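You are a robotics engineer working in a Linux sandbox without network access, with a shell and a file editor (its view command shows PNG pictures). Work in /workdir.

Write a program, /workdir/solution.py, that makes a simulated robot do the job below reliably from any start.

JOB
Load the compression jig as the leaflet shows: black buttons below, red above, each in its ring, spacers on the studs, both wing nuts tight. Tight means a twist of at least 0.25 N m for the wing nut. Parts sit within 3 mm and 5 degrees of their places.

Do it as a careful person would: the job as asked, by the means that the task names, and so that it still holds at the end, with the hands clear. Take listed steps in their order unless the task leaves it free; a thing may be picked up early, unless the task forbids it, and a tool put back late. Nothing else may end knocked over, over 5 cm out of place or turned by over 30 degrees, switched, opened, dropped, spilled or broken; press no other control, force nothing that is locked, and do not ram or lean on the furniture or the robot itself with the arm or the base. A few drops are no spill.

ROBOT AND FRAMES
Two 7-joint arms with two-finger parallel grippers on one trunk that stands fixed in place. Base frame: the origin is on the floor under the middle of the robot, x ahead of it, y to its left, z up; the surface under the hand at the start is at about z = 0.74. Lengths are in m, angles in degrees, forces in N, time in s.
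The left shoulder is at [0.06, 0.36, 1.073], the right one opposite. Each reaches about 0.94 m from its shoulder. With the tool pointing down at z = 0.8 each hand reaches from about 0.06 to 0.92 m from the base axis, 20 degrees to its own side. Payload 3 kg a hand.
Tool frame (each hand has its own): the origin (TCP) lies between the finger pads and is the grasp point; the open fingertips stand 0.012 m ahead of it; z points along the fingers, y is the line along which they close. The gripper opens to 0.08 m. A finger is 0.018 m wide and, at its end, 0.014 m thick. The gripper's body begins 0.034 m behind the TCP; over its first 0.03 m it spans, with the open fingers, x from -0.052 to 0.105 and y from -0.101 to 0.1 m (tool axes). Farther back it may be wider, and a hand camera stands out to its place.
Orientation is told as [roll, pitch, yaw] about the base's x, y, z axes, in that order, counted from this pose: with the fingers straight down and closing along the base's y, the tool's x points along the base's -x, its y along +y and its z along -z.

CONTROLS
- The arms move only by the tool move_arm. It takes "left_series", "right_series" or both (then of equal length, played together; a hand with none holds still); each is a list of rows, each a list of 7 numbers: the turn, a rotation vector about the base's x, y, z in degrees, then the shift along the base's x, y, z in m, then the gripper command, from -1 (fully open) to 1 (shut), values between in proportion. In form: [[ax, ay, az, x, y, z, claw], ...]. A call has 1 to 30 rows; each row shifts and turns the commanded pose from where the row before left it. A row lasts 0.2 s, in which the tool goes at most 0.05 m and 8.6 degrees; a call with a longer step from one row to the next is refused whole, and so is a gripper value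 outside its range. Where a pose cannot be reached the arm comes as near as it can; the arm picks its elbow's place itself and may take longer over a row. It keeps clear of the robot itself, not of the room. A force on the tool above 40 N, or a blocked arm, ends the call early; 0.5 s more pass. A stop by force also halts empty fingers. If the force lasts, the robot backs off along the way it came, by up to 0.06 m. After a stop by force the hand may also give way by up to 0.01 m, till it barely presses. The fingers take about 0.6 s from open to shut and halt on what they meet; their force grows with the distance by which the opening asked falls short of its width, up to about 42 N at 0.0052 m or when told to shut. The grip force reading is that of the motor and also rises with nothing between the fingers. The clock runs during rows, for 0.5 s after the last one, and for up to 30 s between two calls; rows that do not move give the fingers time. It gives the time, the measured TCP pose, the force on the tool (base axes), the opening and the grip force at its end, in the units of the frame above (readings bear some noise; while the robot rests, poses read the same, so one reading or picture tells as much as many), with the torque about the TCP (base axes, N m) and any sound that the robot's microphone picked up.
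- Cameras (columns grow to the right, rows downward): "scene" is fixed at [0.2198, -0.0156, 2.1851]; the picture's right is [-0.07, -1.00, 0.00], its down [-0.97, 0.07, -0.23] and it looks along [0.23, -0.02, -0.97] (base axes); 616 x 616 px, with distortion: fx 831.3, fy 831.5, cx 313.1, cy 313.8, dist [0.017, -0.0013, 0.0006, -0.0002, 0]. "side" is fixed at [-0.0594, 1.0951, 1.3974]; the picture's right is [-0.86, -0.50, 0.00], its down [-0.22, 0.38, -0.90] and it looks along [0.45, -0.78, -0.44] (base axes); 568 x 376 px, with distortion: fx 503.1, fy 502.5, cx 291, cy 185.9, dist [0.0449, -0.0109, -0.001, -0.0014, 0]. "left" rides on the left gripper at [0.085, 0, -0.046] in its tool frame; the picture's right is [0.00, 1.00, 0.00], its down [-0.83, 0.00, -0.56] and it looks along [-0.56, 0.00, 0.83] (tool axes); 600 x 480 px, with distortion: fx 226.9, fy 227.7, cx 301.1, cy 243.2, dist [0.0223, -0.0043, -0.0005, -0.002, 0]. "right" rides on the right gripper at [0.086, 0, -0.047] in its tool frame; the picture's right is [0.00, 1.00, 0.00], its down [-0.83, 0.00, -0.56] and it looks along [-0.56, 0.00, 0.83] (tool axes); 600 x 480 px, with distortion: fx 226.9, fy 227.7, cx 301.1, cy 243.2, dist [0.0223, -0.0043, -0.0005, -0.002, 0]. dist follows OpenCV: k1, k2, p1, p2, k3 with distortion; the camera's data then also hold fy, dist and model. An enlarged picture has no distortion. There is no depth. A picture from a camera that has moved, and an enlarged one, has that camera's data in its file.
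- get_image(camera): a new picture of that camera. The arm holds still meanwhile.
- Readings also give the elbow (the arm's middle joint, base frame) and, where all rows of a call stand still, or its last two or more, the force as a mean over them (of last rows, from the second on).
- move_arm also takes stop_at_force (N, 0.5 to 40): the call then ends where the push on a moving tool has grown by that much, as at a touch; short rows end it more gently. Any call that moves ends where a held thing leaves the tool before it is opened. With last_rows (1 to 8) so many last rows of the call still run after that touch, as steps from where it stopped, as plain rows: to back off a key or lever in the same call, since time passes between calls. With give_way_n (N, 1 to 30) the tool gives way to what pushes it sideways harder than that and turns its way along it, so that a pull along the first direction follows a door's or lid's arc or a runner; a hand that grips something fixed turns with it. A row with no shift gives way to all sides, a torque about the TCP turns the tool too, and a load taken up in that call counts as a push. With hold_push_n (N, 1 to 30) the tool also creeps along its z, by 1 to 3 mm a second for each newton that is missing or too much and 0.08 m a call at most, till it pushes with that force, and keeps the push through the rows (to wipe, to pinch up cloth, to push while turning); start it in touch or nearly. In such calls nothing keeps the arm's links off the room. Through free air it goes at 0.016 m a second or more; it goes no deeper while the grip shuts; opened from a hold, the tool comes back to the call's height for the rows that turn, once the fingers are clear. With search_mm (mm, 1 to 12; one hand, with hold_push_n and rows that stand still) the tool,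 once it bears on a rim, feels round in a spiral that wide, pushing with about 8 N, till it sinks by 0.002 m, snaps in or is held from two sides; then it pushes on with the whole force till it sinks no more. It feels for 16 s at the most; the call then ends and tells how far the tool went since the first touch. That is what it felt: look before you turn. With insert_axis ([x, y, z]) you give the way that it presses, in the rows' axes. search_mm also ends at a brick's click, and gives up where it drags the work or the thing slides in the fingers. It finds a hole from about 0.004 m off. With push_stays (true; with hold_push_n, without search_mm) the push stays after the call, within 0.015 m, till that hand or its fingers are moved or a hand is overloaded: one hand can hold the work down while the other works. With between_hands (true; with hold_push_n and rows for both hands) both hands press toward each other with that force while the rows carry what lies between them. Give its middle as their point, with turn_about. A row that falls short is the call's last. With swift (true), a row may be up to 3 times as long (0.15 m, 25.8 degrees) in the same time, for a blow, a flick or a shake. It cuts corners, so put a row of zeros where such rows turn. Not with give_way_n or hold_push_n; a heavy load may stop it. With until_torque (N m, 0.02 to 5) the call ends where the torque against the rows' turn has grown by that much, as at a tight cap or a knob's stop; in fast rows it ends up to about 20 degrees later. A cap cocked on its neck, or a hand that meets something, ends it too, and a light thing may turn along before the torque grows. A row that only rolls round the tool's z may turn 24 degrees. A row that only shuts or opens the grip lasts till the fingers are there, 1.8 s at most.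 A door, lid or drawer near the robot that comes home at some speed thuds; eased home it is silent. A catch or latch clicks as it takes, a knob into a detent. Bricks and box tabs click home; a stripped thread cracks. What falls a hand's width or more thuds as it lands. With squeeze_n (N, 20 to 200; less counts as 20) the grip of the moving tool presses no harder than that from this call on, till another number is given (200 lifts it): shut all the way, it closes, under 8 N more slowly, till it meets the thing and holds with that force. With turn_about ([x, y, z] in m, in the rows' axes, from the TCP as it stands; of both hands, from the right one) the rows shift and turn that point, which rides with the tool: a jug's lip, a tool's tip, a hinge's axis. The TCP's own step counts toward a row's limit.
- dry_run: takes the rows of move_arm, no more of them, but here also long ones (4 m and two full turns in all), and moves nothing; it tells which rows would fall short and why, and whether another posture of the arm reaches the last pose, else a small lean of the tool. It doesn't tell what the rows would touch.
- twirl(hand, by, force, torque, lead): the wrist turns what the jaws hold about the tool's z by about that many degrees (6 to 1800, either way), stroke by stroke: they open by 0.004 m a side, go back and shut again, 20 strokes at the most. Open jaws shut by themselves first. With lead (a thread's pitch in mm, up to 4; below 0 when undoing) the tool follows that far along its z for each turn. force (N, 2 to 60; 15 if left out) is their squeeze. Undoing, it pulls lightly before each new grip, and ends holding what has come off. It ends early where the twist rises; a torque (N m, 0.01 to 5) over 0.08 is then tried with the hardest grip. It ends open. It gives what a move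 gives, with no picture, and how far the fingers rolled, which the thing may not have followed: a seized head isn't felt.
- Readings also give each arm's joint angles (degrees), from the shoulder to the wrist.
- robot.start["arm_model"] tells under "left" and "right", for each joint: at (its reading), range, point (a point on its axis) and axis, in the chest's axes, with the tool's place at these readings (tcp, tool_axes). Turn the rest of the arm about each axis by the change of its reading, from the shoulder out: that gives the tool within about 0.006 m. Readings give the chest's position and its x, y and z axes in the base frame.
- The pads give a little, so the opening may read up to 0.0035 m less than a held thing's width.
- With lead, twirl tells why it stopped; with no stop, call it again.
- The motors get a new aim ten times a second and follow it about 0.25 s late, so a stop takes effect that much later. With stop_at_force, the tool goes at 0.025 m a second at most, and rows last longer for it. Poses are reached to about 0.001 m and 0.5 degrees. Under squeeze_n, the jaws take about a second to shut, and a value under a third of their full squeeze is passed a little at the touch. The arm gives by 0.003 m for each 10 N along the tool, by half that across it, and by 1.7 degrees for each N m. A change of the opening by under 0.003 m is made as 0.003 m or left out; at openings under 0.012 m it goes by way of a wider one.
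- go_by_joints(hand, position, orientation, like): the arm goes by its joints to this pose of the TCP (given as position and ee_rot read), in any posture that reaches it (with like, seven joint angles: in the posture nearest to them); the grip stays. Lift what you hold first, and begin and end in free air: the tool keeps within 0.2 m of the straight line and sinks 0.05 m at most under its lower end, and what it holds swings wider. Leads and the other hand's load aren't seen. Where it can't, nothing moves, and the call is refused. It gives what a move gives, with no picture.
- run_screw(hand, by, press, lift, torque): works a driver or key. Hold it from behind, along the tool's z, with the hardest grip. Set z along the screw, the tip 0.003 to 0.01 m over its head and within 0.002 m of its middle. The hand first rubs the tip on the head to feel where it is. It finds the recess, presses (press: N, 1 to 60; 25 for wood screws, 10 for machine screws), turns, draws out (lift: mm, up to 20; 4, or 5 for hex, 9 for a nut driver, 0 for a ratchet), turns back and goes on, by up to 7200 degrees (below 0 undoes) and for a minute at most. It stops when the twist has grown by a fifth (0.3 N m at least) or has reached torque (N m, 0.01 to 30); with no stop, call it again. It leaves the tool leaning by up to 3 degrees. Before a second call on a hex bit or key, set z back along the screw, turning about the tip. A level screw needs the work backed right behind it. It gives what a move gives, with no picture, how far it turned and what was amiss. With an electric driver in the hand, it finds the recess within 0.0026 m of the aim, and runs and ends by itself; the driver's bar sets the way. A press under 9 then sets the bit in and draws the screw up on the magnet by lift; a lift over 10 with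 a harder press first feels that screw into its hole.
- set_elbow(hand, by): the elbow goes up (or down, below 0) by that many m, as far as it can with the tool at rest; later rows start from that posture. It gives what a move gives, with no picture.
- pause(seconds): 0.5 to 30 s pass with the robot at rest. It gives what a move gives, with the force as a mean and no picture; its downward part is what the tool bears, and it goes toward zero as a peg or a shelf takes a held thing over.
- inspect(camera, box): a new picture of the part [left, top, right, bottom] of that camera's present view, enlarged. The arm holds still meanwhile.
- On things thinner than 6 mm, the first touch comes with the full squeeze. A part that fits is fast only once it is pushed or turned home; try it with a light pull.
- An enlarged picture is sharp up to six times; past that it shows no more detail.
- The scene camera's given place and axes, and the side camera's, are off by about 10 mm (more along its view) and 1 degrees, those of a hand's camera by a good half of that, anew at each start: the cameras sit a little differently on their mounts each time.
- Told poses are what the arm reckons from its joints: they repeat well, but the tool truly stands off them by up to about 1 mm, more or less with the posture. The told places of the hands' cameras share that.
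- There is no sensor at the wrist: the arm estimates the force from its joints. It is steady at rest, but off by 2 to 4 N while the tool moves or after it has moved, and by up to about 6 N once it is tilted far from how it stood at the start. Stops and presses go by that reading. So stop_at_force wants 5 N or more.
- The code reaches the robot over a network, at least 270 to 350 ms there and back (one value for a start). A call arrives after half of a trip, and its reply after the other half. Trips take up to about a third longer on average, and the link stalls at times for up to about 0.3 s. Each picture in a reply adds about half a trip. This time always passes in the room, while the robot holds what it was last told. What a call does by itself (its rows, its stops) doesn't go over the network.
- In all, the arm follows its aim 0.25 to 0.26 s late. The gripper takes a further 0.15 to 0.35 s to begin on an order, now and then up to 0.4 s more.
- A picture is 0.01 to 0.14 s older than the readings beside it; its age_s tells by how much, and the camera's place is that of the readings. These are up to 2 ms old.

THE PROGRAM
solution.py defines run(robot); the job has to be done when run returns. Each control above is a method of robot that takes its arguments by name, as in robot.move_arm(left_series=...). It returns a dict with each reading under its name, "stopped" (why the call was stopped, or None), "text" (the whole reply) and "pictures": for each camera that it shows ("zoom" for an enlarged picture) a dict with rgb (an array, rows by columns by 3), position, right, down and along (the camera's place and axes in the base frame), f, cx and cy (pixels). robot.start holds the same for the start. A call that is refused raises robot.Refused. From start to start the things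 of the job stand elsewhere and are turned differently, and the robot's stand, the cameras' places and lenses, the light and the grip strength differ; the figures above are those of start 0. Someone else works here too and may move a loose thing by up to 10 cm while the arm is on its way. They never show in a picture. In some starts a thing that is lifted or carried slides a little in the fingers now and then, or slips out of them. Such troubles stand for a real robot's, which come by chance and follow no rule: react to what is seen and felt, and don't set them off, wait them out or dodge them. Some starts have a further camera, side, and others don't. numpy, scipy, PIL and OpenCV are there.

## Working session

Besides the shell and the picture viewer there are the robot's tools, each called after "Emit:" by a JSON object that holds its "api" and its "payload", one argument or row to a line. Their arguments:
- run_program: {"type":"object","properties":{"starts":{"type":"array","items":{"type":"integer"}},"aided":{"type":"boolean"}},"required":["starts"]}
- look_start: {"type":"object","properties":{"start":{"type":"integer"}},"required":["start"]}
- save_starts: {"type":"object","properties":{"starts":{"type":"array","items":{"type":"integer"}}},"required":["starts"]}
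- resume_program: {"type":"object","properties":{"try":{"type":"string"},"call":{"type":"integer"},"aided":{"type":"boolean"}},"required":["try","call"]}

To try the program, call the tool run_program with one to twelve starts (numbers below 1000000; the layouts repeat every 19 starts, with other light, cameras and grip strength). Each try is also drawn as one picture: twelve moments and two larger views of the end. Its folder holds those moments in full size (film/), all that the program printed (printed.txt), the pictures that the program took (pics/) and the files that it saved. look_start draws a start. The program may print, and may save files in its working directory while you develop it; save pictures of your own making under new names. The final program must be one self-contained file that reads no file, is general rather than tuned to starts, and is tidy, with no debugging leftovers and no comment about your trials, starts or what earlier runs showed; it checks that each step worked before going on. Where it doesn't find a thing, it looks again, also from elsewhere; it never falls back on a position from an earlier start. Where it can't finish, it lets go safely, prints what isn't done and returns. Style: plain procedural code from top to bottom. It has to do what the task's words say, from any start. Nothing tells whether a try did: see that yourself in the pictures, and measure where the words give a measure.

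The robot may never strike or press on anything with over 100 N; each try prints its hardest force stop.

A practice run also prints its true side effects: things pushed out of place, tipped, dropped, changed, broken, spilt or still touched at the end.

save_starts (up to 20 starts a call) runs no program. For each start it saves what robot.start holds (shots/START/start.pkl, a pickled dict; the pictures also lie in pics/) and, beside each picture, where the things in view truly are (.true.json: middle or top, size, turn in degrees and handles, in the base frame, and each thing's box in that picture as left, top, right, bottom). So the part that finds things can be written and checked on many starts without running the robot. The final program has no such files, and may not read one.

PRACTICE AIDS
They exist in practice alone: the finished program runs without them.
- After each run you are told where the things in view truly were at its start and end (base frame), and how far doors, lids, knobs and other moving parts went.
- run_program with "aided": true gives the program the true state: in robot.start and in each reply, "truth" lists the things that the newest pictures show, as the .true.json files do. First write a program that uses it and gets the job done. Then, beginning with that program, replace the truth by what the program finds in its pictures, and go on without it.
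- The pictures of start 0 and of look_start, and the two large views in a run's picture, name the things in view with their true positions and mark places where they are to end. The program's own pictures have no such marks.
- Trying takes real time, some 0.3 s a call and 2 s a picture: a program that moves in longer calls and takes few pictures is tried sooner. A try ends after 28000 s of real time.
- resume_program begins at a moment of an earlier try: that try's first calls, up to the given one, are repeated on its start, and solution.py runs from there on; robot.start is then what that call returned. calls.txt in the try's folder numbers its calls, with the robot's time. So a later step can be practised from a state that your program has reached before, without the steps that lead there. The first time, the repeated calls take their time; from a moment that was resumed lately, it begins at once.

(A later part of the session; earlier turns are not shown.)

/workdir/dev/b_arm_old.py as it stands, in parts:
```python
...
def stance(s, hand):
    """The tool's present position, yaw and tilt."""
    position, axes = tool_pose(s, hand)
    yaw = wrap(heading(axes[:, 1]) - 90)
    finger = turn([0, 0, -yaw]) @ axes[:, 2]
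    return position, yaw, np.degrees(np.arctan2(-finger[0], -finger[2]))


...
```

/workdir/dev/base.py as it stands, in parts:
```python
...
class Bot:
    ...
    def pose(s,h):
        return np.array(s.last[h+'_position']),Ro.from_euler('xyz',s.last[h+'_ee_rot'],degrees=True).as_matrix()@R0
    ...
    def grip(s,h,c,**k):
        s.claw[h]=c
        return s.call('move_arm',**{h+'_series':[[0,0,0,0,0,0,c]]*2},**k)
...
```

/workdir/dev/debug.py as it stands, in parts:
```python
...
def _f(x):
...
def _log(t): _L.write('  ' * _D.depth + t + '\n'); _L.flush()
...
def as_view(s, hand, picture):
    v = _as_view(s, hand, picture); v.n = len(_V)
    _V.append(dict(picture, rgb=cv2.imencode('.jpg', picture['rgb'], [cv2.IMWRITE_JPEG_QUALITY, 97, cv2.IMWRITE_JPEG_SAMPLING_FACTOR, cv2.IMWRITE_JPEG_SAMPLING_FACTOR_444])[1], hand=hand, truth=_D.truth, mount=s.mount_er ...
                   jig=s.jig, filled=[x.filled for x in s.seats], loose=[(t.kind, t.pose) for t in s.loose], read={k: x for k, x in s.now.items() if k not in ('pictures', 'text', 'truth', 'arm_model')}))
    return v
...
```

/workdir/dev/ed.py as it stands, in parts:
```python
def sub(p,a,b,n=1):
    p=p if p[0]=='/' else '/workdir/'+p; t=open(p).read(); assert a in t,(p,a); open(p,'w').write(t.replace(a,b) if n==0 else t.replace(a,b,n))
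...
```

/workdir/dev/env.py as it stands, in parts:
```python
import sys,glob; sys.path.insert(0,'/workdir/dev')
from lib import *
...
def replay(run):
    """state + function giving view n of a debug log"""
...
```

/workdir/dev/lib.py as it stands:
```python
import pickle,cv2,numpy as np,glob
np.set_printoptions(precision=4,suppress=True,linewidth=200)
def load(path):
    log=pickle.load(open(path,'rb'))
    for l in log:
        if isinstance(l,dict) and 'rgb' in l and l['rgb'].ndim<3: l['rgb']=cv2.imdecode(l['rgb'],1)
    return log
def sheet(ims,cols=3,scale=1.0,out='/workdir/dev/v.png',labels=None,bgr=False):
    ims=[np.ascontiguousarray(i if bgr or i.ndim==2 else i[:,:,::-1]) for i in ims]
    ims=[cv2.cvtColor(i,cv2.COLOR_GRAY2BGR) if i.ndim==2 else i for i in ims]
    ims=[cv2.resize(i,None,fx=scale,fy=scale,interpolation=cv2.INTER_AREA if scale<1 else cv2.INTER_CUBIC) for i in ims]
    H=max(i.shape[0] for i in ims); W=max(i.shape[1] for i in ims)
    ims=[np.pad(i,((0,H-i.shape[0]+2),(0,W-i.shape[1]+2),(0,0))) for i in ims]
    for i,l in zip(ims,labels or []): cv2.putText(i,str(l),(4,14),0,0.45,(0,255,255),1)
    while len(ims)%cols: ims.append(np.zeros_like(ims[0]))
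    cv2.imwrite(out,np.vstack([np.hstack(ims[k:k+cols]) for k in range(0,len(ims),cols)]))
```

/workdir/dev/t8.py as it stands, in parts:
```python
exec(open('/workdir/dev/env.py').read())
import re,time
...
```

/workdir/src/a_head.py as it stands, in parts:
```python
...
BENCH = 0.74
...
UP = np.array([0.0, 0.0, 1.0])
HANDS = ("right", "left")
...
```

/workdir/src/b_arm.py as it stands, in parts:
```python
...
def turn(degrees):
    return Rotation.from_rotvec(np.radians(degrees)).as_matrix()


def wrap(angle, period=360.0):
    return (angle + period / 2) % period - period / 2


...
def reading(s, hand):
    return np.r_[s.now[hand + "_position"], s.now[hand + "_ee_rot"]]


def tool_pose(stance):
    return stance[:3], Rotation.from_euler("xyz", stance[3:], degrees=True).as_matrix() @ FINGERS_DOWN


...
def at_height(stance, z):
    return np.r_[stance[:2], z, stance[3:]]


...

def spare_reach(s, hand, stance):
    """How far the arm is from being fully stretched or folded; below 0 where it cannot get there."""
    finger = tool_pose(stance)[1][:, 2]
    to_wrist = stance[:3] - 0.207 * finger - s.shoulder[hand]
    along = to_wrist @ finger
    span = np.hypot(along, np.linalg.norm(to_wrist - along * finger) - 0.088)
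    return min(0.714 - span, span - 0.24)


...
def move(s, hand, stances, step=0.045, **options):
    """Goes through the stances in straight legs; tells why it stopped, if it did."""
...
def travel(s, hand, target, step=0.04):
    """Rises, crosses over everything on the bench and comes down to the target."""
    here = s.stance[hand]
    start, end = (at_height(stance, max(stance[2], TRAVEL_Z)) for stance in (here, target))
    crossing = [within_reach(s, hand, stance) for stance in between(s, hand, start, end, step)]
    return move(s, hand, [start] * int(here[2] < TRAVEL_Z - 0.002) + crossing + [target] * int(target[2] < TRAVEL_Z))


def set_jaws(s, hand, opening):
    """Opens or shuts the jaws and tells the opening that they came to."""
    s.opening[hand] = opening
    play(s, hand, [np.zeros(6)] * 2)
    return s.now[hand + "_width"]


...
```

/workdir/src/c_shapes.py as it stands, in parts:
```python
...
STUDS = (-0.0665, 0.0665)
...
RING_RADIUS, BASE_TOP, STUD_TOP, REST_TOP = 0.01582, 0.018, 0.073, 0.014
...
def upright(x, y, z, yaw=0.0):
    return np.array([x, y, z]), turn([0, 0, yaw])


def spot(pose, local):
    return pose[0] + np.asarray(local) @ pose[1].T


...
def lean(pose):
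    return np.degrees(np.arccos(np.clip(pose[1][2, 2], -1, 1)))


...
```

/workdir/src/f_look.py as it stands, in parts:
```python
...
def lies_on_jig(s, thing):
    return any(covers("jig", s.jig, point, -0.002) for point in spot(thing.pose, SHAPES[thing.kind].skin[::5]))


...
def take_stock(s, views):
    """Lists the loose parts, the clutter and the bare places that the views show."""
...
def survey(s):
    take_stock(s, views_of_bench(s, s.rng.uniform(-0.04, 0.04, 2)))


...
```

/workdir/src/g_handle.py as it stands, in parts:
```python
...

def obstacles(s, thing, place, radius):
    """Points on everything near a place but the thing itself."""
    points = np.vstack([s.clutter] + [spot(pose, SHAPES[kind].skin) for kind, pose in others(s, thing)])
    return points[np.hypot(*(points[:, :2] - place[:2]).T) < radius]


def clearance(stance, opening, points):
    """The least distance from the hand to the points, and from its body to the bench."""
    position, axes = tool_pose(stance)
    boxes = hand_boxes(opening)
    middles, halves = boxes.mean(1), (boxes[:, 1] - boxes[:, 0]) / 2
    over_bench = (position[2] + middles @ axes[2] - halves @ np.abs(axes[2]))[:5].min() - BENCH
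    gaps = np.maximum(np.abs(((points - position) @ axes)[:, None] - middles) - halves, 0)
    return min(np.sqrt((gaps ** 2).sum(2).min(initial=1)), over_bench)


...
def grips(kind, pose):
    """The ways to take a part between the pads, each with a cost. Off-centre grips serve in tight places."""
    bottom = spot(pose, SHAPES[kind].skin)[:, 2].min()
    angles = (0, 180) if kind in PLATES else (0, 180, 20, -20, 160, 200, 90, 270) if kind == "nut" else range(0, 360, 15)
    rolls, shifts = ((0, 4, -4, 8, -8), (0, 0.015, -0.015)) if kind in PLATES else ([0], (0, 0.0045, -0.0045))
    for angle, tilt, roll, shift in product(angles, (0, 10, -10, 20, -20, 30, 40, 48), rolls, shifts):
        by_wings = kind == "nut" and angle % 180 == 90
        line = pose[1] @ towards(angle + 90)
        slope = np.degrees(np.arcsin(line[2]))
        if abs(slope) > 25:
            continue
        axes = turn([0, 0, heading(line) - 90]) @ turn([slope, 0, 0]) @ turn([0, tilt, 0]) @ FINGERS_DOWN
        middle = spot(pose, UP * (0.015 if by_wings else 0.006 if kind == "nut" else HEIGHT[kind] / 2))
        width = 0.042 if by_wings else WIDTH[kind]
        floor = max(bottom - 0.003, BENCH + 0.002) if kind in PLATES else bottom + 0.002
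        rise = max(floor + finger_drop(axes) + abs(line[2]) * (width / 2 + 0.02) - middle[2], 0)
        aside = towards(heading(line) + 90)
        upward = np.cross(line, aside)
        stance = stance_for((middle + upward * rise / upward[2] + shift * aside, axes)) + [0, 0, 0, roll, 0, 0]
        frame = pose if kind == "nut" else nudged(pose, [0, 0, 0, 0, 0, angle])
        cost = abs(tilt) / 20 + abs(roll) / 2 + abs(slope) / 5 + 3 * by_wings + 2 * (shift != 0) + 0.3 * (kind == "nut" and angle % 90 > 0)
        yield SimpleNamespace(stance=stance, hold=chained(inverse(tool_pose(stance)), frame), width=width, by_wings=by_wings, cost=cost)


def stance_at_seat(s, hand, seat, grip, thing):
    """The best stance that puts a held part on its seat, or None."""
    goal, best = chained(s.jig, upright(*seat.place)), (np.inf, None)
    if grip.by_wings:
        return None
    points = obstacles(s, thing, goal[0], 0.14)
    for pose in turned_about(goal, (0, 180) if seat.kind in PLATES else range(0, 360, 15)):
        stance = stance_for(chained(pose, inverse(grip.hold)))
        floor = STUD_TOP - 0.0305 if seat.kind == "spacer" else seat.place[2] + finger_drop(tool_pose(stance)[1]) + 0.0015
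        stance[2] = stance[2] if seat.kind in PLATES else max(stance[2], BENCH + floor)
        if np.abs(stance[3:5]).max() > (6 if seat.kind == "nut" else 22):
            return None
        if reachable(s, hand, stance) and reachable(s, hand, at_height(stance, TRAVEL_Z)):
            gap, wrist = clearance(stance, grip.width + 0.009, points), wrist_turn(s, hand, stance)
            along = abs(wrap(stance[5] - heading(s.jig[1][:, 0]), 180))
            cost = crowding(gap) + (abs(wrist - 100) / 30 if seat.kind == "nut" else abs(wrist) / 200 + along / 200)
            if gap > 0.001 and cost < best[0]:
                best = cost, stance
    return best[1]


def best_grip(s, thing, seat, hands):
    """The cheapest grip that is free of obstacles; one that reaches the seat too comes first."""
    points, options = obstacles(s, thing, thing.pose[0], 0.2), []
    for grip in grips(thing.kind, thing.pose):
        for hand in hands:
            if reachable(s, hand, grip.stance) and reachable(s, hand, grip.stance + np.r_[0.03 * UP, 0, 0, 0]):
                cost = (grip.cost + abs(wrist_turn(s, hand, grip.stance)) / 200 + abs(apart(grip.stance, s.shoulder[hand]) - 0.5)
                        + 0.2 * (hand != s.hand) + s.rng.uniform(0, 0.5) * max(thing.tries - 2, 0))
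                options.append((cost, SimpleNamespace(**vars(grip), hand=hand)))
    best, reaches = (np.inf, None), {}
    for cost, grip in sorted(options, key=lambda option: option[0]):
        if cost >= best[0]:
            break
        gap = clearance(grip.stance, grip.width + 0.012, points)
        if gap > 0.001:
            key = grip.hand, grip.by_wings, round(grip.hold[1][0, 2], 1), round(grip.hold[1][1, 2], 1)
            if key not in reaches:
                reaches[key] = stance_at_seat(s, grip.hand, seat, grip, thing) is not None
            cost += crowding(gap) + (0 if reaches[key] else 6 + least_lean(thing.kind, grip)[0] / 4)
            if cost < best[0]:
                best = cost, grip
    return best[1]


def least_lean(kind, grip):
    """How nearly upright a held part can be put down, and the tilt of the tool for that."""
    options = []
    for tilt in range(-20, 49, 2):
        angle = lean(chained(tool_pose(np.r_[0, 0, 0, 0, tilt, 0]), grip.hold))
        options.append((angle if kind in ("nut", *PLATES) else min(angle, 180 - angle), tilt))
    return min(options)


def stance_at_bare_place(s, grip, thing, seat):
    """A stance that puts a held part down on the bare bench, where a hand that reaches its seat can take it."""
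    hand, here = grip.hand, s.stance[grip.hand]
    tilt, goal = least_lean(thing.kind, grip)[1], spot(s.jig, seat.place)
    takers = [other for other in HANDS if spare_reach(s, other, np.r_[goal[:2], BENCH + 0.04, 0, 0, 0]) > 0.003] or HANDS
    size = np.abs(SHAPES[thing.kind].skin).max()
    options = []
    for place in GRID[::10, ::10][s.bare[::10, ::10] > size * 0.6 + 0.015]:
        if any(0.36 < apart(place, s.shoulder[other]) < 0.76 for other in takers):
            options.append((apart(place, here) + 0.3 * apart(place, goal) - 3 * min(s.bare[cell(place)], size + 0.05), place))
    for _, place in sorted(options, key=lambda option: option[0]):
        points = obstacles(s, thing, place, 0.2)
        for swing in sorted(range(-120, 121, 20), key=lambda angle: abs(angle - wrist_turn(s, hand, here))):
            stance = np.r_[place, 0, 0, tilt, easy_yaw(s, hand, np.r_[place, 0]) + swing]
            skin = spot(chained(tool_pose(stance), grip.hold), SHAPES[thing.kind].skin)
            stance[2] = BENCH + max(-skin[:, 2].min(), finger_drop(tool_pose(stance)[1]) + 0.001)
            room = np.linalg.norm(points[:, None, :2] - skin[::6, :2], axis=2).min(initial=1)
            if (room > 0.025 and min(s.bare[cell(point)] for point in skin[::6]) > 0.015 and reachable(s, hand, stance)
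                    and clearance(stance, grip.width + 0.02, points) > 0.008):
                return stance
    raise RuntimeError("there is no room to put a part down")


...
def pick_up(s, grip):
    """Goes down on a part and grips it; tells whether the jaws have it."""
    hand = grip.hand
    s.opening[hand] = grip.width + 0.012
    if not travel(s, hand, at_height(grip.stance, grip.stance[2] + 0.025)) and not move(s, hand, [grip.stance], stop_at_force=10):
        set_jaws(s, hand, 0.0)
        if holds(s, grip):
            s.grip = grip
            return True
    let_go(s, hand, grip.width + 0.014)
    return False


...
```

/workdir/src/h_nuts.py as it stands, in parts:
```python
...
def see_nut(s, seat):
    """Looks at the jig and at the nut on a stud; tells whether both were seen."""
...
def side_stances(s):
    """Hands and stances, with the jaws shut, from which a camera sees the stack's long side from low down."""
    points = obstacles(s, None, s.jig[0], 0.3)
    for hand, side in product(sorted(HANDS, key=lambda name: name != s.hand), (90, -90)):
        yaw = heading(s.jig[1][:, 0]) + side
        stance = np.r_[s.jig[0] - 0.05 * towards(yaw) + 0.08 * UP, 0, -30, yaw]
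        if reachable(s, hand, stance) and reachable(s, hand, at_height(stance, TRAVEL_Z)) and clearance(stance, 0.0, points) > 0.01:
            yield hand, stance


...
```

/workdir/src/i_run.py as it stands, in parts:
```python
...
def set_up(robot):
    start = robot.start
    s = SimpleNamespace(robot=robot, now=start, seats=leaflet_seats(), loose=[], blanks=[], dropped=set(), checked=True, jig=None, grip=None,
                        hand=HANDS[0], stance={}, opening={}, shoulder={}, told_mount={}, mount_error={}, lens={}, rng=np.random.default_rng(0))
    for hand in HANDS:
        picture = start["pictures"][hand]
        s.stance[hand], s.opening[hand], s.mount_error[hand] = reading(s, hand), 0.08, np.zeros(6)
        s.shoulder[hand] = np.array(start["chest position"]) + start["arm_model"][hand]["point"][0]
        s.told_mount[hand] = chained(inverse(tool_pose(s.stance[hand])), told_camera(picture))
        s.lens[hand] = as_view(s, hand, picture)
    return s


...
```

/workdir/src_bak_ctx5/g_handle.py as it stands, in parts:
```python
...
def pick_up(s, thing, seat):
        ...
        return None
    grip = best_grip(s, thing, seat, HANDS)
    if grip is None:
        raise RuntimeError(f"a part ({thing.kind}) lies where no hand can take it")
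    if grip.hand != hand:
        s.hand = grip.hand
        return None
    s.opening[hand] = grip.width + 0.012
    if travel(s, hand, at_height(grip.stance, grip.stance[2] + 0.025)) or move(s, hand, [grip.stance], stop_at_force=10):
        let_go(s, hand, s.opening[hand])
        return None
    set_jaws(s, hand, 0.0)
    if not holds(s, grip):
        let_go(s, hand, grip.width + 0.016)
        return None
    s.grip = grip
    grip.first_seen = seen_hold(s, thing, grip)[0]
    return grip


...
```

```bash
cd /workdir && cp -r src src_bak_ctx7 && cat dev/ed.py dev/build.py && cat > /tmp/e1.py <<'EOF'
import sys; sys.path.insert(0,'/workdir/dev')
from ed import *
sub('/workdir/src/b_arm.py','''def spare_reach(s, hand, stance):
    """How far the arm is from being fully stretched or folded; below 0 where it cannot get there."""
    finger = tool_pose(stance)[1][:, 2]
    to_wrist = stance[:3] - 0.207 * finger - s.shoulder[hand]
    along = to_wrist @ finger
    span = np.hypot(along, np.linalg.norm(to_wrist - along * finger) - 0.088)
    return min(0.714 - span, span - 0.24)
''','''def wrist_of(s, hand, stance):
    """The middle of the wrist and the axis that it bends about."""
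    finger = tool_pose(stance)[1][:, 2]
    flange = stance[:3] - 0.207 * finger
    axis = np.cross(finger, flange - s.shoulder[hand])
    axis /= np.linalg.norm(axis)
    return flange + 0.088 * np.cross(finger, axis), axis


def spare_reach(s, hand, stance):
    """How far the arm is from being fully stretched or folded; below 0 where it cannot get there."""
    span = np.linalg.norm(wrist_of(s, hand, stance)[0] - s.shoulder[hand])
    return min(0.714 - span, span - 0.24)
''')
G='/workdir/src/g_handle.py'
sub(G,'''def obstacles(s, thing, place, radius):''','''def obstacles(s, thing, place, radius=0.35):''')
sub(G,'''def clearance(stance, opening, points):
    """The least distance from the hand to the points, and from its body to the bench."""
    position, axes = tool_pose(stance)
''','''def clearance(s, hand, stance, opening, points):
    """The least distance from the hand and wrist to the points, and from the hand's body to the bench."""
    position, axes = tool_pose(stance)
''')
sub(G,'''    return min(np.sqrt((gaps ** 2).sum(2).min(initial=1)), over_bench)
''','''    wrist, axis = wrist_of(s, hand, stance)
    balls = wrist + np.array([0 * axis, 0.075 * axis, -0.075 * axis, 0.1 * (s.shoulder[hand] - wrist)])
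    past_wrist = np.linalg.norm(points[:, None] - balls, axis=2).min(initial=1) - 0.06
    return min(np.sqrt((gaps ** 2).sum(2).min(initial=1)), over_bench, past_wrist)
''')
sub(G,'(0, 10, -10, 20, -20, 30, 40, 48)','(0, 10, -10, 20, -20, 27, 33, 38, 43, 48)')
sub(G,'clearance(stance, grip.width + 0.009, points)','clearance(s, hand, stance, grip.width + 0.009, points)')
sub(G,'points, options = obstacles(s, thing, thing.pose[0], 0.2), []','points, options = obstacles(s, thing, thing.pose[0]), []')
sub(G,'clearance(grip.stance, grip.width + 0.012, points)','clearance(s, grip.hand, grip.stance, grip.width + 0.012, points)')
sub(G,'''                        + 0.2 * (hand != s.hand) + s.rng.uniform(0, 0.5) * max(thing.tries - 2, 0))''',
'''                        + 0.2 * (hand != s.hand) + s.rng.uniform(0, 0.5) * max(thing.tries - 2, 0) + 5 * times_blocked(s, grip.stance))''')
sub(G,'''def best_grip(s, thing, seat, hands):''','''def times_blocked(s, stance):
    """How often the way down to a stance like this one was blocked."""
    return sum((np.abs(wrap(stance - other)) < [0.003, 0.003, 0.003, 3, 3, 20]).all() for other in s.blocked)


def best_grip(s, thing, seat, hands):''')
sub(G,'for tilt in range(-20, 49, 2):','for tilt in range(-20, 41, 2):')
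sub(G,'points = obstacles(s, thing, place, 0.2)\n','points = obstacles(s, thing, place)\n')
sub(G,'clearance(stance, grip.width + 0.02, points) > 0.008','clearance(s, hand, stance, grip.width + 0.02, points) > 0.006')
sub(G,'''    if not travel(s, hand, at_height(grip.stance, grip.stance[2] + 0.025)) and not move(s, hand, [grip.stance], stop_at_force=10):
        set_jaws(s, hand, 0.0)
''','''    if travel(s, hand, at_height(grip.stance, grip.stance[2] + 0.025)) or move(s, hand, [grip.stance], stop_at_force=10):
        s.blocked.append(grip.stance)
    else:
        set_jaws(s, hand, 0.0)
''')
sub('/workdir/src/h_nuts.py','points = obstacles(s, None, s.jig[0], 0.3)','points = obstacles(s, None, s.jig[0])')
sub('/workdir/src/h_nuts.py','clearance(stance, 0.0, points)','clearance(s, hand, stance, 0.0, points)')
sub('/workdir/src/i_run.py','loose=[], blanks=[],','loose=[], blanks=[], blocked=[],')
EOF
python3 /tmp/e1.py
cat > dev/t9.py <<'EOF'
exec(open('/workdir/dev/env.py').read())
import time
s,L,view=replay('030_start17')
views=[view(n) for n in range(2,8)]
s.jig=upright(0.6209,-0.0686,BENCH,156.8)
take_stock(s,views)
for t in s.loose:
    seat=next(x for x in s.seats if x.kind==t.kind)
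    t0=time.process_time(); g=best_grip(s,t,seat,HANDS)
    print(t.kind,t.pose[0].round(3),g and (g.hand,g.stance.round(3),round(clearance(s,g.hand,g.stance,g.width+.012,obstacles(s,t,t.pose[0])),4),round(spare_reach(s,g.hand,g.stance),4)),round(time.process_time()-t0,2))
t=[t for t in s.loose if t.kind=='black' and t.pose[0][0]>.85][0]
for st in ([.8773,-.059,.7748,0,40,180],[.878,-.058,.767,0,40,195]):
    print(clearance(s,'right',np.array(st),.04,obstacles(s,t,t.pose[0])))
EOF
python3 dev/t9.py
```

```text
def sub(p,a,b,n=1):
    p=p if p[0]=='/' else '/workdir/'+p; t=open(p).read(); assert a in t,(p,a); open(p,'w').write(t.replace(a,b) if n==0 else t.replace(a,b,n))
def between(p,a,b,new):
    p=p if p[0]=='/' else '/workdir/'+p; t=open(p).read(); i=t.index(a); j=t.index(b,i) if b else len(t); open(p,'w').write(t[:i]+new+t[j:])
import sys,glob
t=''.join(open(f).read() for f in sorted(glob.glob('/workdir/src/[a-y]_*.py')))
for a in sys.argv[1:]: t+=open('/workdir/dev/%s.py'%('debug' if a=='dev' else a)).read()
compile(t,'solution.py','exec'); open('/workdir/solution.py','w').write(t); print(t.count('\n'),'lines')
middle [0.705 0.171 0.754] ('left', array([  0.705,   0.171,   0.763,  -0.002,   0.   , -80.06 ]), np.float64(0.006), np.float64(0.1209)) 0.12
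top [0.783 0.185 0.754] ('left', array([  0.783,   0.185,   0.763,   0.002,   0.   , -80.144]), np.float64(0.006), np.float64(0.0496)) 0.11
black [ 0.608 -0.456  0.74 ] ('right', array([ 0.608, -0.456,  0.754,  0.   ,  0.   , 30.   ]), np.float64(0.048), np.float64(0.2325)) 0.26
black [ 0.712 -0.252  0.74 ] ('right', array([ 0.712, -0.252,  0.754,  0.   ,  0.   , 60.   ]), np.float64(0.0347), np.float64(0.1303)) 0.25
black [ 0.874 -0.058  0.74 ] ('right', array([   0.874,   -0.058,    0.757,    0.   ,   33.   , -180.   ]), np.float64(0.0156), np.float64(0.0023)) 0.27
red [ 0.77 -0.09  0.74] ('right', array([ 0.77 , -0.09 ,  0.754,  0.   ,  0.   , 30.   ]), np.float64(0.022), np.float64(0.0331)) 0.26
red [ 0.79  -0.202  0.74 ] ('right', array([ 0.79 , -0.202,  0.754,  0.   ,  0.   , 60.   ]), np.float64(0.027), np.float64(0.0457)) 0.25
red [ 0.806 -0.304  0.74 ] ('right', array([ 0.806, -0.304,  0.754,  0.   ,  0.   , 45.   ]), np.float64(0.0355), np.float64(0.0445)) 0.25
spacer [ 0.804 -0.038  0.74 ] ('right', array([  0.804,  -0.038,   0.755,  -0.   , -10.   ,  60.   ]), np.float64(0.0178), np.float64(0.0078)) 0.24
spacer [0.878 0.094 0.74 ] ('left', array([   0.878,    0.094,    0.757,    0.   ,   27.   , -180.   ]), np.float64(0.0099), np.float64(0.002)) 0.28
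spacer [0.566 0.104 0.74 ] ('right', array([ 0.566,  0.104,  0.754,  0.   ,  0.   , 90.   ]), np.float64(0.0334), np.float64(0.1051)) 0.3
spacer [0.548 0.354 0.74 ] ('left', array([  0.548,   0.354,   0.754,   0.   ,   0.   , -45.   ]), np.float64(0.048), np.float64(0.1754)) 0.26
nut [ 0.646 -0.28   0.74 ] ('right', array([ 0.646, -0.28 ,  0.754,  0.   ,  0.   ,  0.   ]), np.float64(0.0415), np.float64(0.1983)) 0.09
nut [ 0.884 -0.258  0.74 ] ('right', array([  0.884,  -0.258,   0.756,   0.   , -20.   ,   0.   ]), np.float64(0.025), np.float64(0.0199)) 0.16
0.009708341404583612
0.004435456701212551
```

```bash
cd /workdir && cat > dev/t9.py <<'EOF'
exec(open('/workdir/dev/env.py').read())
import re
s,L,view=replay('030_start17')
M=s.robot.start['arm_model']['right']; chest=np.array(s.robot.start['chest position'])
print({k:np.round(v,3).tolist() for k,v in M.items() if k in('point','axis','at')})
def fk(q):
    P=np.array(M['point'])+chest; A=np.array(M['axis'],float)
    for j in range(7):
        R=turn(A[j]*(q[j]-M['at'][j]))
        P[j+1:]=P[j]+(P[j+1:]-P[j])@R.T; A[j+1:]=A[j+1:]@R.T
    return P,A
lines=open('/workdir/runs/030_start17/log.txt').read().split('\n')
calls=None
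for l in lines:
    m=re.search(r'@(\d+)',l)
    if m: calls=int(m[1])
    if 'blocked' in l and l.strip().startswith('move'):
        at=re.search(r' at \[([^\]]*)\]',l)[1].replace('|',' ').split(); st=np.array([float(x) for x in at])/[1e3,1e3,1e3,1,1,1]
        v=[x for x in L if x['call']<=calls][-1]; J=[t for t in L[L.index(v) if 0 else [i for i,x in enumerate(L) if x is v][0]]['truth'] if t['name'].startswith('comp')]
        if not J: continue
        jp=upright(*J[0]['centre'][:2],BENCH,J[0]['yaw']); tips=spot(jp,[[x,0,STUD_TOP] for x in STUDS]); tip=tips[tips[:,0].argmax()]
        w,ax=wrist_of(s,'right',st); d=tip-w
        out='%s tip %s d %s along axis %.3f dist %.3f'%(st.round(3),tip.round(3),d.round(3),d@ax,np.linalg.norm(d))
        q=re.search(r'DRIFT \S+ (\[.*\])',l)
        if q:
            P_,A=fk(eval(q[1])); w2=P_[5]; z=A[4]; y=A[5]; x=np.cross(y,z)
            out+=' | true w %s local %s'%((w2-w).round(3),(np.array([x,y,z])@(tip-w2)).round(3))
        print(out)
EOF
python3 dev/t9.py
```

```text
{'at': [9.94, -20.03, 6.75, 144.73, 2.82, 55.21, 14.67], 'point': [[0.06, -0.36, 0.0], [0.06, -0.36, 0.0], [-0.047, -0.379, 0.297], [0.028, -0.356, 0.325], [0.377, -0.26, 0.173], [0.377, -0.26, 0.173], [0.462, -0.238, 0.066]], 'axis': [[0.0, 0.0, 1.0], [-0.173, 0.985, 0.0], [-0.337, -0.059, 0.94], [-0.28, 0.959, -0.04], [0.794, 0.208, -0.571], [-0.253, 0.967, 0.0], [-0.0, 0.0, -1.0]]}
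[  0.88   -0.058   0.775  -0.6    40.5   179.8  ] tip [ 0.683 -0.095  0.813] d [-0.008  0.014 -0.072] along axis -0.041 dist 0.074 | true w [ 0.019 -0.023  0.016] local [0.029 0.085 0.042]
[  0.88   -0.057   0.775  -1.     40.7   179.6  ] tip [ 0.684 -0.095  0.813] d [-0.006  0.015 -0.071] along axis -0.040 dist 0.073 | true w [ 0.018 -0.023  0.015] local [0.027 0.083 0.043]
[  0.878  -0.058   0.77    0.     40.2   179.8  ] tip [ 0.686 -0.095  0.813] d [-0.003  0.014 -0.069] along axis -0.039 dist 0.071 | true w [ 0.018 -0.023  0.016] local [0.026 0.08  0.044]
[   0.879   -0.058    0.776    0.      40.5   -165.1  ] tip [ 0.686 -0.095  0.813] d [-0.003  0.029 -0.064] along axis -0.035 dist 0.070
[  0.873  -0.054   0.781  -0.6    40.7   179.4  ] tip [ 0.686 -0.095  0.813] d [ 0.002  0.011 -0.078] along axis -0.038 dist 0.079 | true w [ 0.019 -0.024  0.016] local [0.029 0.082 0.053]
[  0.88   -0.057   0.769  -0.2    40.1   179.9  ] tip [ 0.687 -0.095  0.813] d [-0.004  0.013 -0.068] along axis -0.038 dist 0.069 | true w [ 0.016 -0.021  0.013] local [0.029 0.075 0.042]
[  0.88   -0.057   0.77   -0.2    40.6   179.6  ] tip [ 0.687 -0.094  0.813] d [-0.003  0.015 -0.068] along axis -0.039 dist 0.069 | true w [ 0.016 -0.022  0.013] local [0.026 0.076 0.042]
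[  0.879  -0.058   0.769  -0.3    40.6   179.7  ] tip [ 0.69  -0.094  0.813] d [ 0.     0.016 -0.067] along axis -0.038 dist 0.069 | true w [ 0.017 -0.022  0.014] local [0.023 0.075 0.045]
[   0.88    -0.057    0.768   -0.1     40.5   -179.9  ] tip [ 0.69  -0.094  0.813] d [-0.001  0.015 -0.066] along axis -0.037 dist 0.067 | true w [ 0.014 -0.019  0.012] local [0.027 0.07  0.043]
[  0.872  -0.055   0.776   0.1    40.6   180.   ] tip [ 0.691 -0.094  0.813] d [ 0.008  0.013 -0.074] along axis -0.035 dist 0.076 | true w [ 0.017 -0.022  0.014] local [0.025 0.073 0.056]
[   0.877   -0.058    0.767    0.1     40.1   -164.8  ] tip [ 0.693 -0.092  0.813] d [ 0.005  0.032 -0.057] along axis -0.034 dist 0.065
[   0.88    -0.058    0.769    0.      40.4   -165.1  ] tip [ 0.693 -0.092  0.813] d [ 0.002  0.032 -0.058] along axis -0.035 dist 0.066
[  0.88   -0.057   0.766  -0.1    40.5   179.8  ] tip [ 0.695 -0.091  0.813] d [ 0.004  0.017 -0.063] along axis -0.036 dist 0.066 | true w [ 0.015 -0.021  0.012] local [0.02  0.069 0.046]
[   0.879   -0.059    0.765    0.1     40.5   -164.9  ] tip [ 0.695 -0.091  0.813] d [ 0.006  0.034 -0.053] along axis -0.035 dist 0.063
[   0.877   -0.06     0.762    0.      40.1   -165.   ] tip [ 0.698 -0.091  0.813] d [ 0.009  0.034 -0.051] along axis -0.034 dist 0.062
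```

```bash
cd /workdir && cat > /tmp/e1.py <<'EOF'
import sys; sys.path.insert(0,'/workdir/dev')
from ed import *
B='/workdir/src/b_arm.py'
sub(B,'''def wrist_of(s, hand, stance):
    """The middle of the wrist and the axis that it bends about."""
''','''def wrist_of(stance, source):
    """The middle of the wrist and the axis that it bends about, if the forearm comes from the source."""
''')
sub(B,'flange - s.shoulder[hand])','flange - source)')
sub(B,'wrist_of(s, hand, stance)[0]','wrist_of(stance, s.shoulder[hand])[0]')
G='/workdir/src/g_handle.py'
sub(G,'''    wrist, axis = wrist_of(s, hand, stance)
    balls = wrist + np.array([0 * axis, 0.075 * axis, -0.075 * axis, 0.1 * (s.shoulder[hand] - wrist)])
    past_wrist = np.linalg.norm(points[:, None] - balls, axis=2).min(initial=1) - 0.06
''','''    wrist, axis = wrist_of(stance, s.shoulder[hand] + 0.25 * UP)
    balls = wrist + np.vstack([np.outer([-0.08, -0.04, 0, 0.04, 0.08], axis), 0.1 * (s.shoulder[hand] - wrist)])
    past_wrist = np.linalg.norm(points[:, None] - balls, axis=2).min(initial=1) - 0.064
''')
EOF
python3 /tmp/e1.py; sed -i "s/w,ax=wrist_of(s,'right',st); d=tip-w/w,ax=wrist_of(st,s.shoulder['right']+.25*UP); d=tip-w; s.clutter=tips/; s/out='%s tip %s d %s along axis %.3f dist %.3f'%(st.round(3),tip.round(3),d.round(3),d@ax,np.linalg.norm(d))/out='%s gap %.4f'%(st.round(3),clearance(s,'right',st,.04,tips))/" dev/t9.py; cat >> dev/t9.py <<'EOF'
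views=[view(n) for n in range(2,8)]
s.jig=upright(0.6209,-0.0686,BENCH,156.8)
take_stock(s,views)
for t in s.loose:
    if t.pose[0][0]<.8: continue
    seat=next(x for x in s.seats if x.kind==t.kind)
    g=best_grip(s,t,seat,HANDS)
    print(t.kind,t.pose[0].round(3),g and (g.hand,g.stance.round(3),round(clearance(s,g.hand,g.stance,g.width+.012,obstacles(s,t,t.pose[0])),4),round(spare_reach(s,g.hand,g.stance),4)))
EOF
python3 dev/t9.py | cut -c1-170
```

```text
{'at': [9.94, -20.03, 6.75, 144.73, 2.82, 55.21, 14.67], 'point': [[0.06, -0.36, 0.0], [0.06, -0.36, 0.0], [-0.047, -0.379, 0.297], [0.028, -0.356, 0.325], [0.377, -0.26,
[  0.88   -0.058   0.775  -0.6    40.5   179.8  ] gap -0.0081 | true w [ 0.008 -0.008  0.007] local [0.029 0.085 0.042]
[  0.88   -0.057   0.775  -1.     40.7   179.6  ] gap -0.0082 | true w [ 0.008 -0.008  0.007] local [0.027 0.083 0.043]
[  0.878  -0.058   0.77    0.     40.2   179.8  ] gap -0.0079 | true w [ 0.008 -0.008  0.007] local [0.026 0.08  0.044]
[   0.879   -0.058    0.776    0.      40.5   -165.1  ] gap -0.0050
[  0.873  -0.054   0.781  -0.6    40.7   179.4  ] gap 0.0016 | true w [ 0.009 -0.009  0.007] local [0.029 0.082 0.053]
[  0.88   -0.057   0.769  -0.2    40.1   179.9  ] gap -0.0085 | true w [ 0.006 -0.006  0.004] local [0.029 0.075 0.042]
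[  0.88   -0.057   0.77   -0.2    40.6   179.6  ] gap -0.0098 | true w [ 0.006 -0.006  0.004] local [0.026 0.076 0.042]
[  0.879  -0.058   0.769  -0.3    40.6   179.7  ] gap -0.0088 | true w [ 0.006 -0.006  0.005] local [0.023 0.075 0.045]
[   0.88    -0.057    0.768   -0.1     40.5   -179.9  ] gap -0.0097 | true w [ 0.004 -0.004  0.003] local [0.027 0.07  0.043]
[  0.872  -0.055   0.776   0.1    40.6   180.   ] gap 0.0018 | true w [ 0.006 -0.007  0.005] local [0.025 0.073 0.056]
[   0.877   -0.058    0.767    0.1     40.1   -164.8  ] gap -0.0092
[   0.88    -0.058    0.769    0.      40.4   -165.1  ] gap -0.0095
[  0.88   -0.057   0.766  -0.1    40.5   179.8  ] gap -0.0089 | true w [ 0.004 -0.006  0.003] local [0.02  0.069 0.046]
[   0.879   -0.059    0.765    0.1     40.5   -164.9  ] gap -0.0118
[   0.877   -0.06     0.762    0.      40.1   -165.   ] gap -0.0123
black [ 0.874 -0.058  0.74 ] ('right', array([   0.87 ,   -0.059,    0.757,    0.   ,   27.   , -165.   ]), np.float64(0.0225), np.float64(0.0014))
red [ 0.806 -0.304  0.74 ] ('right', array([ 0.806, -0.304,  0.754,  0.   ,  0.   , 45.   ]), np.float64(0.0355), np.float64(0.0445))
spacer [ 0.804 -0.038  0.74 ] ('right', array([  0.804,  -0.038,   0.755,  -0.   , -10.   ,  60.   ]), np.float64(0.0178), np.float64(0.0078))
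spacer [0.878 0.094 0.74 ] ('left', array([   0.878,    0.094,    0.757,    0.   ,   27.   , -180.   ]), np.float64(0.0099), np.float64(0.002))
nut [ 0.884 -0.258  0.74 ] ('right', array([  0.884,  -0.258,   0.756,   0.   , -20.   ,   0.   ]), np.float64(0.025), np.float64(0.0199))
```

```bash
cd /workdir && cat > dev/inject.py <<'EOF'

# ======== dev-only: practise recovery from drops
_D.fuse = None; _D.drops = {}; _D.rng = np.random.default_rng()
_P = {'spacer': 0.25, 'black': 0.2, 'red': 0.2, 'middle': 0.75, 'top': 0.75, 'nut': 0.7}; _MAX = {'spacer': 2, 'black': 1, 'red': 1, 'middle': 1, 'top': 1, 'nut': 3}
_order2, _bring2 = order, bring
def bring(s, thing, seat):
    _D.kind = thing.kind
    _D.fuse = int(_D.rng.integers(2, 20)) if _D.rng.random() < _P[thing.kind] and _D.drops.get(thing.kind, 0) < _MAX[thing.kind] and not lies_on_jig(s, thing) and lean(thing.pose) < 10 else None
    _bring2(s, thing, seat)
def order(s, name, **k):
    if name == 'move_arm' and _D.fuse is not None and s.grip and len(k) == 1 and s.opening[s.grip.hand] == 0:
        key = next(iter(k)); rows = k[key]; n = _D.fuse
        if n < len(rows) - 1:
            _D.fuse = None; _D.drops[_D.kind] = _D.drops.get(_D.kind, 0) + 1; claw = 1 - (s.grip.width + 0.008) / 0.04
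            _order2(s, name, **{key: rows[:n] + [r[:6] + [claw] for r in rows[n:n + 3]]})
            r = _order2(s, name, **{key: [[0] * 6 + [1]] * 2}); r['stopped'] = 'injected'
            _log('INJECT %s @%d %s' % (_D.kind, _D.calls, _f(reading(s, s.grip.hand))))
            return r
        _D.fuse -= len(rows) - 1
    return _order2(s, name, **k)
def run_nut_down(s, seat):
    if not see_nut(s, seat):
        seat.filled = None; s.dropped.add('nut'); return survey(s)
    seat.run_down = s.checked = True
def tighten(s): pass
EOF
python3 dev/build.py dev inject; cat dev/summ.py
```

```text
1551 lines
import sys,re,glob
for d in sorted(glob.glob('/workdir/runs/%s_start*'%sys.argv[1]),key=lambda d:int(d.split('start')[-1])):
    try: T=open(d+'/log.txt').read()
    except OSError: print(d,'no log'); continue
    c=lambda p:len(re.findall(p,T,re.M))
    end=re.findall(r'END.*',T); P=open(d+'/printed.txt').read().strip()[-120:] if glob.glob(d+'/printed.txt') else ''
    print(d.split('_')[-1],'bring',c(r'^bring'),'put',c(r'^ *put_down'),'surv',c(r'^ *survey'),'slip',c('ODDSTOP.*left the tool'),'odd',c('ODDSTOP')-c('ODDSTOP.*left the tool'),'srch',c(r'^ *feel_for_stud'),
      'lowF',c('lower_onto_seat False'),'exF',c('examine False'),'pickF',c('pick_up False'),'seatF',c('check_seat False'),'nutF',c('see_nut False'),'str',c(r'^ *stroke'),'|',end[0][4:] if end else 'running','|','OK' if 'is loaded' in P else P.replace('\n',' '),*re.findall(r'EVAL (.*)',T))
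```

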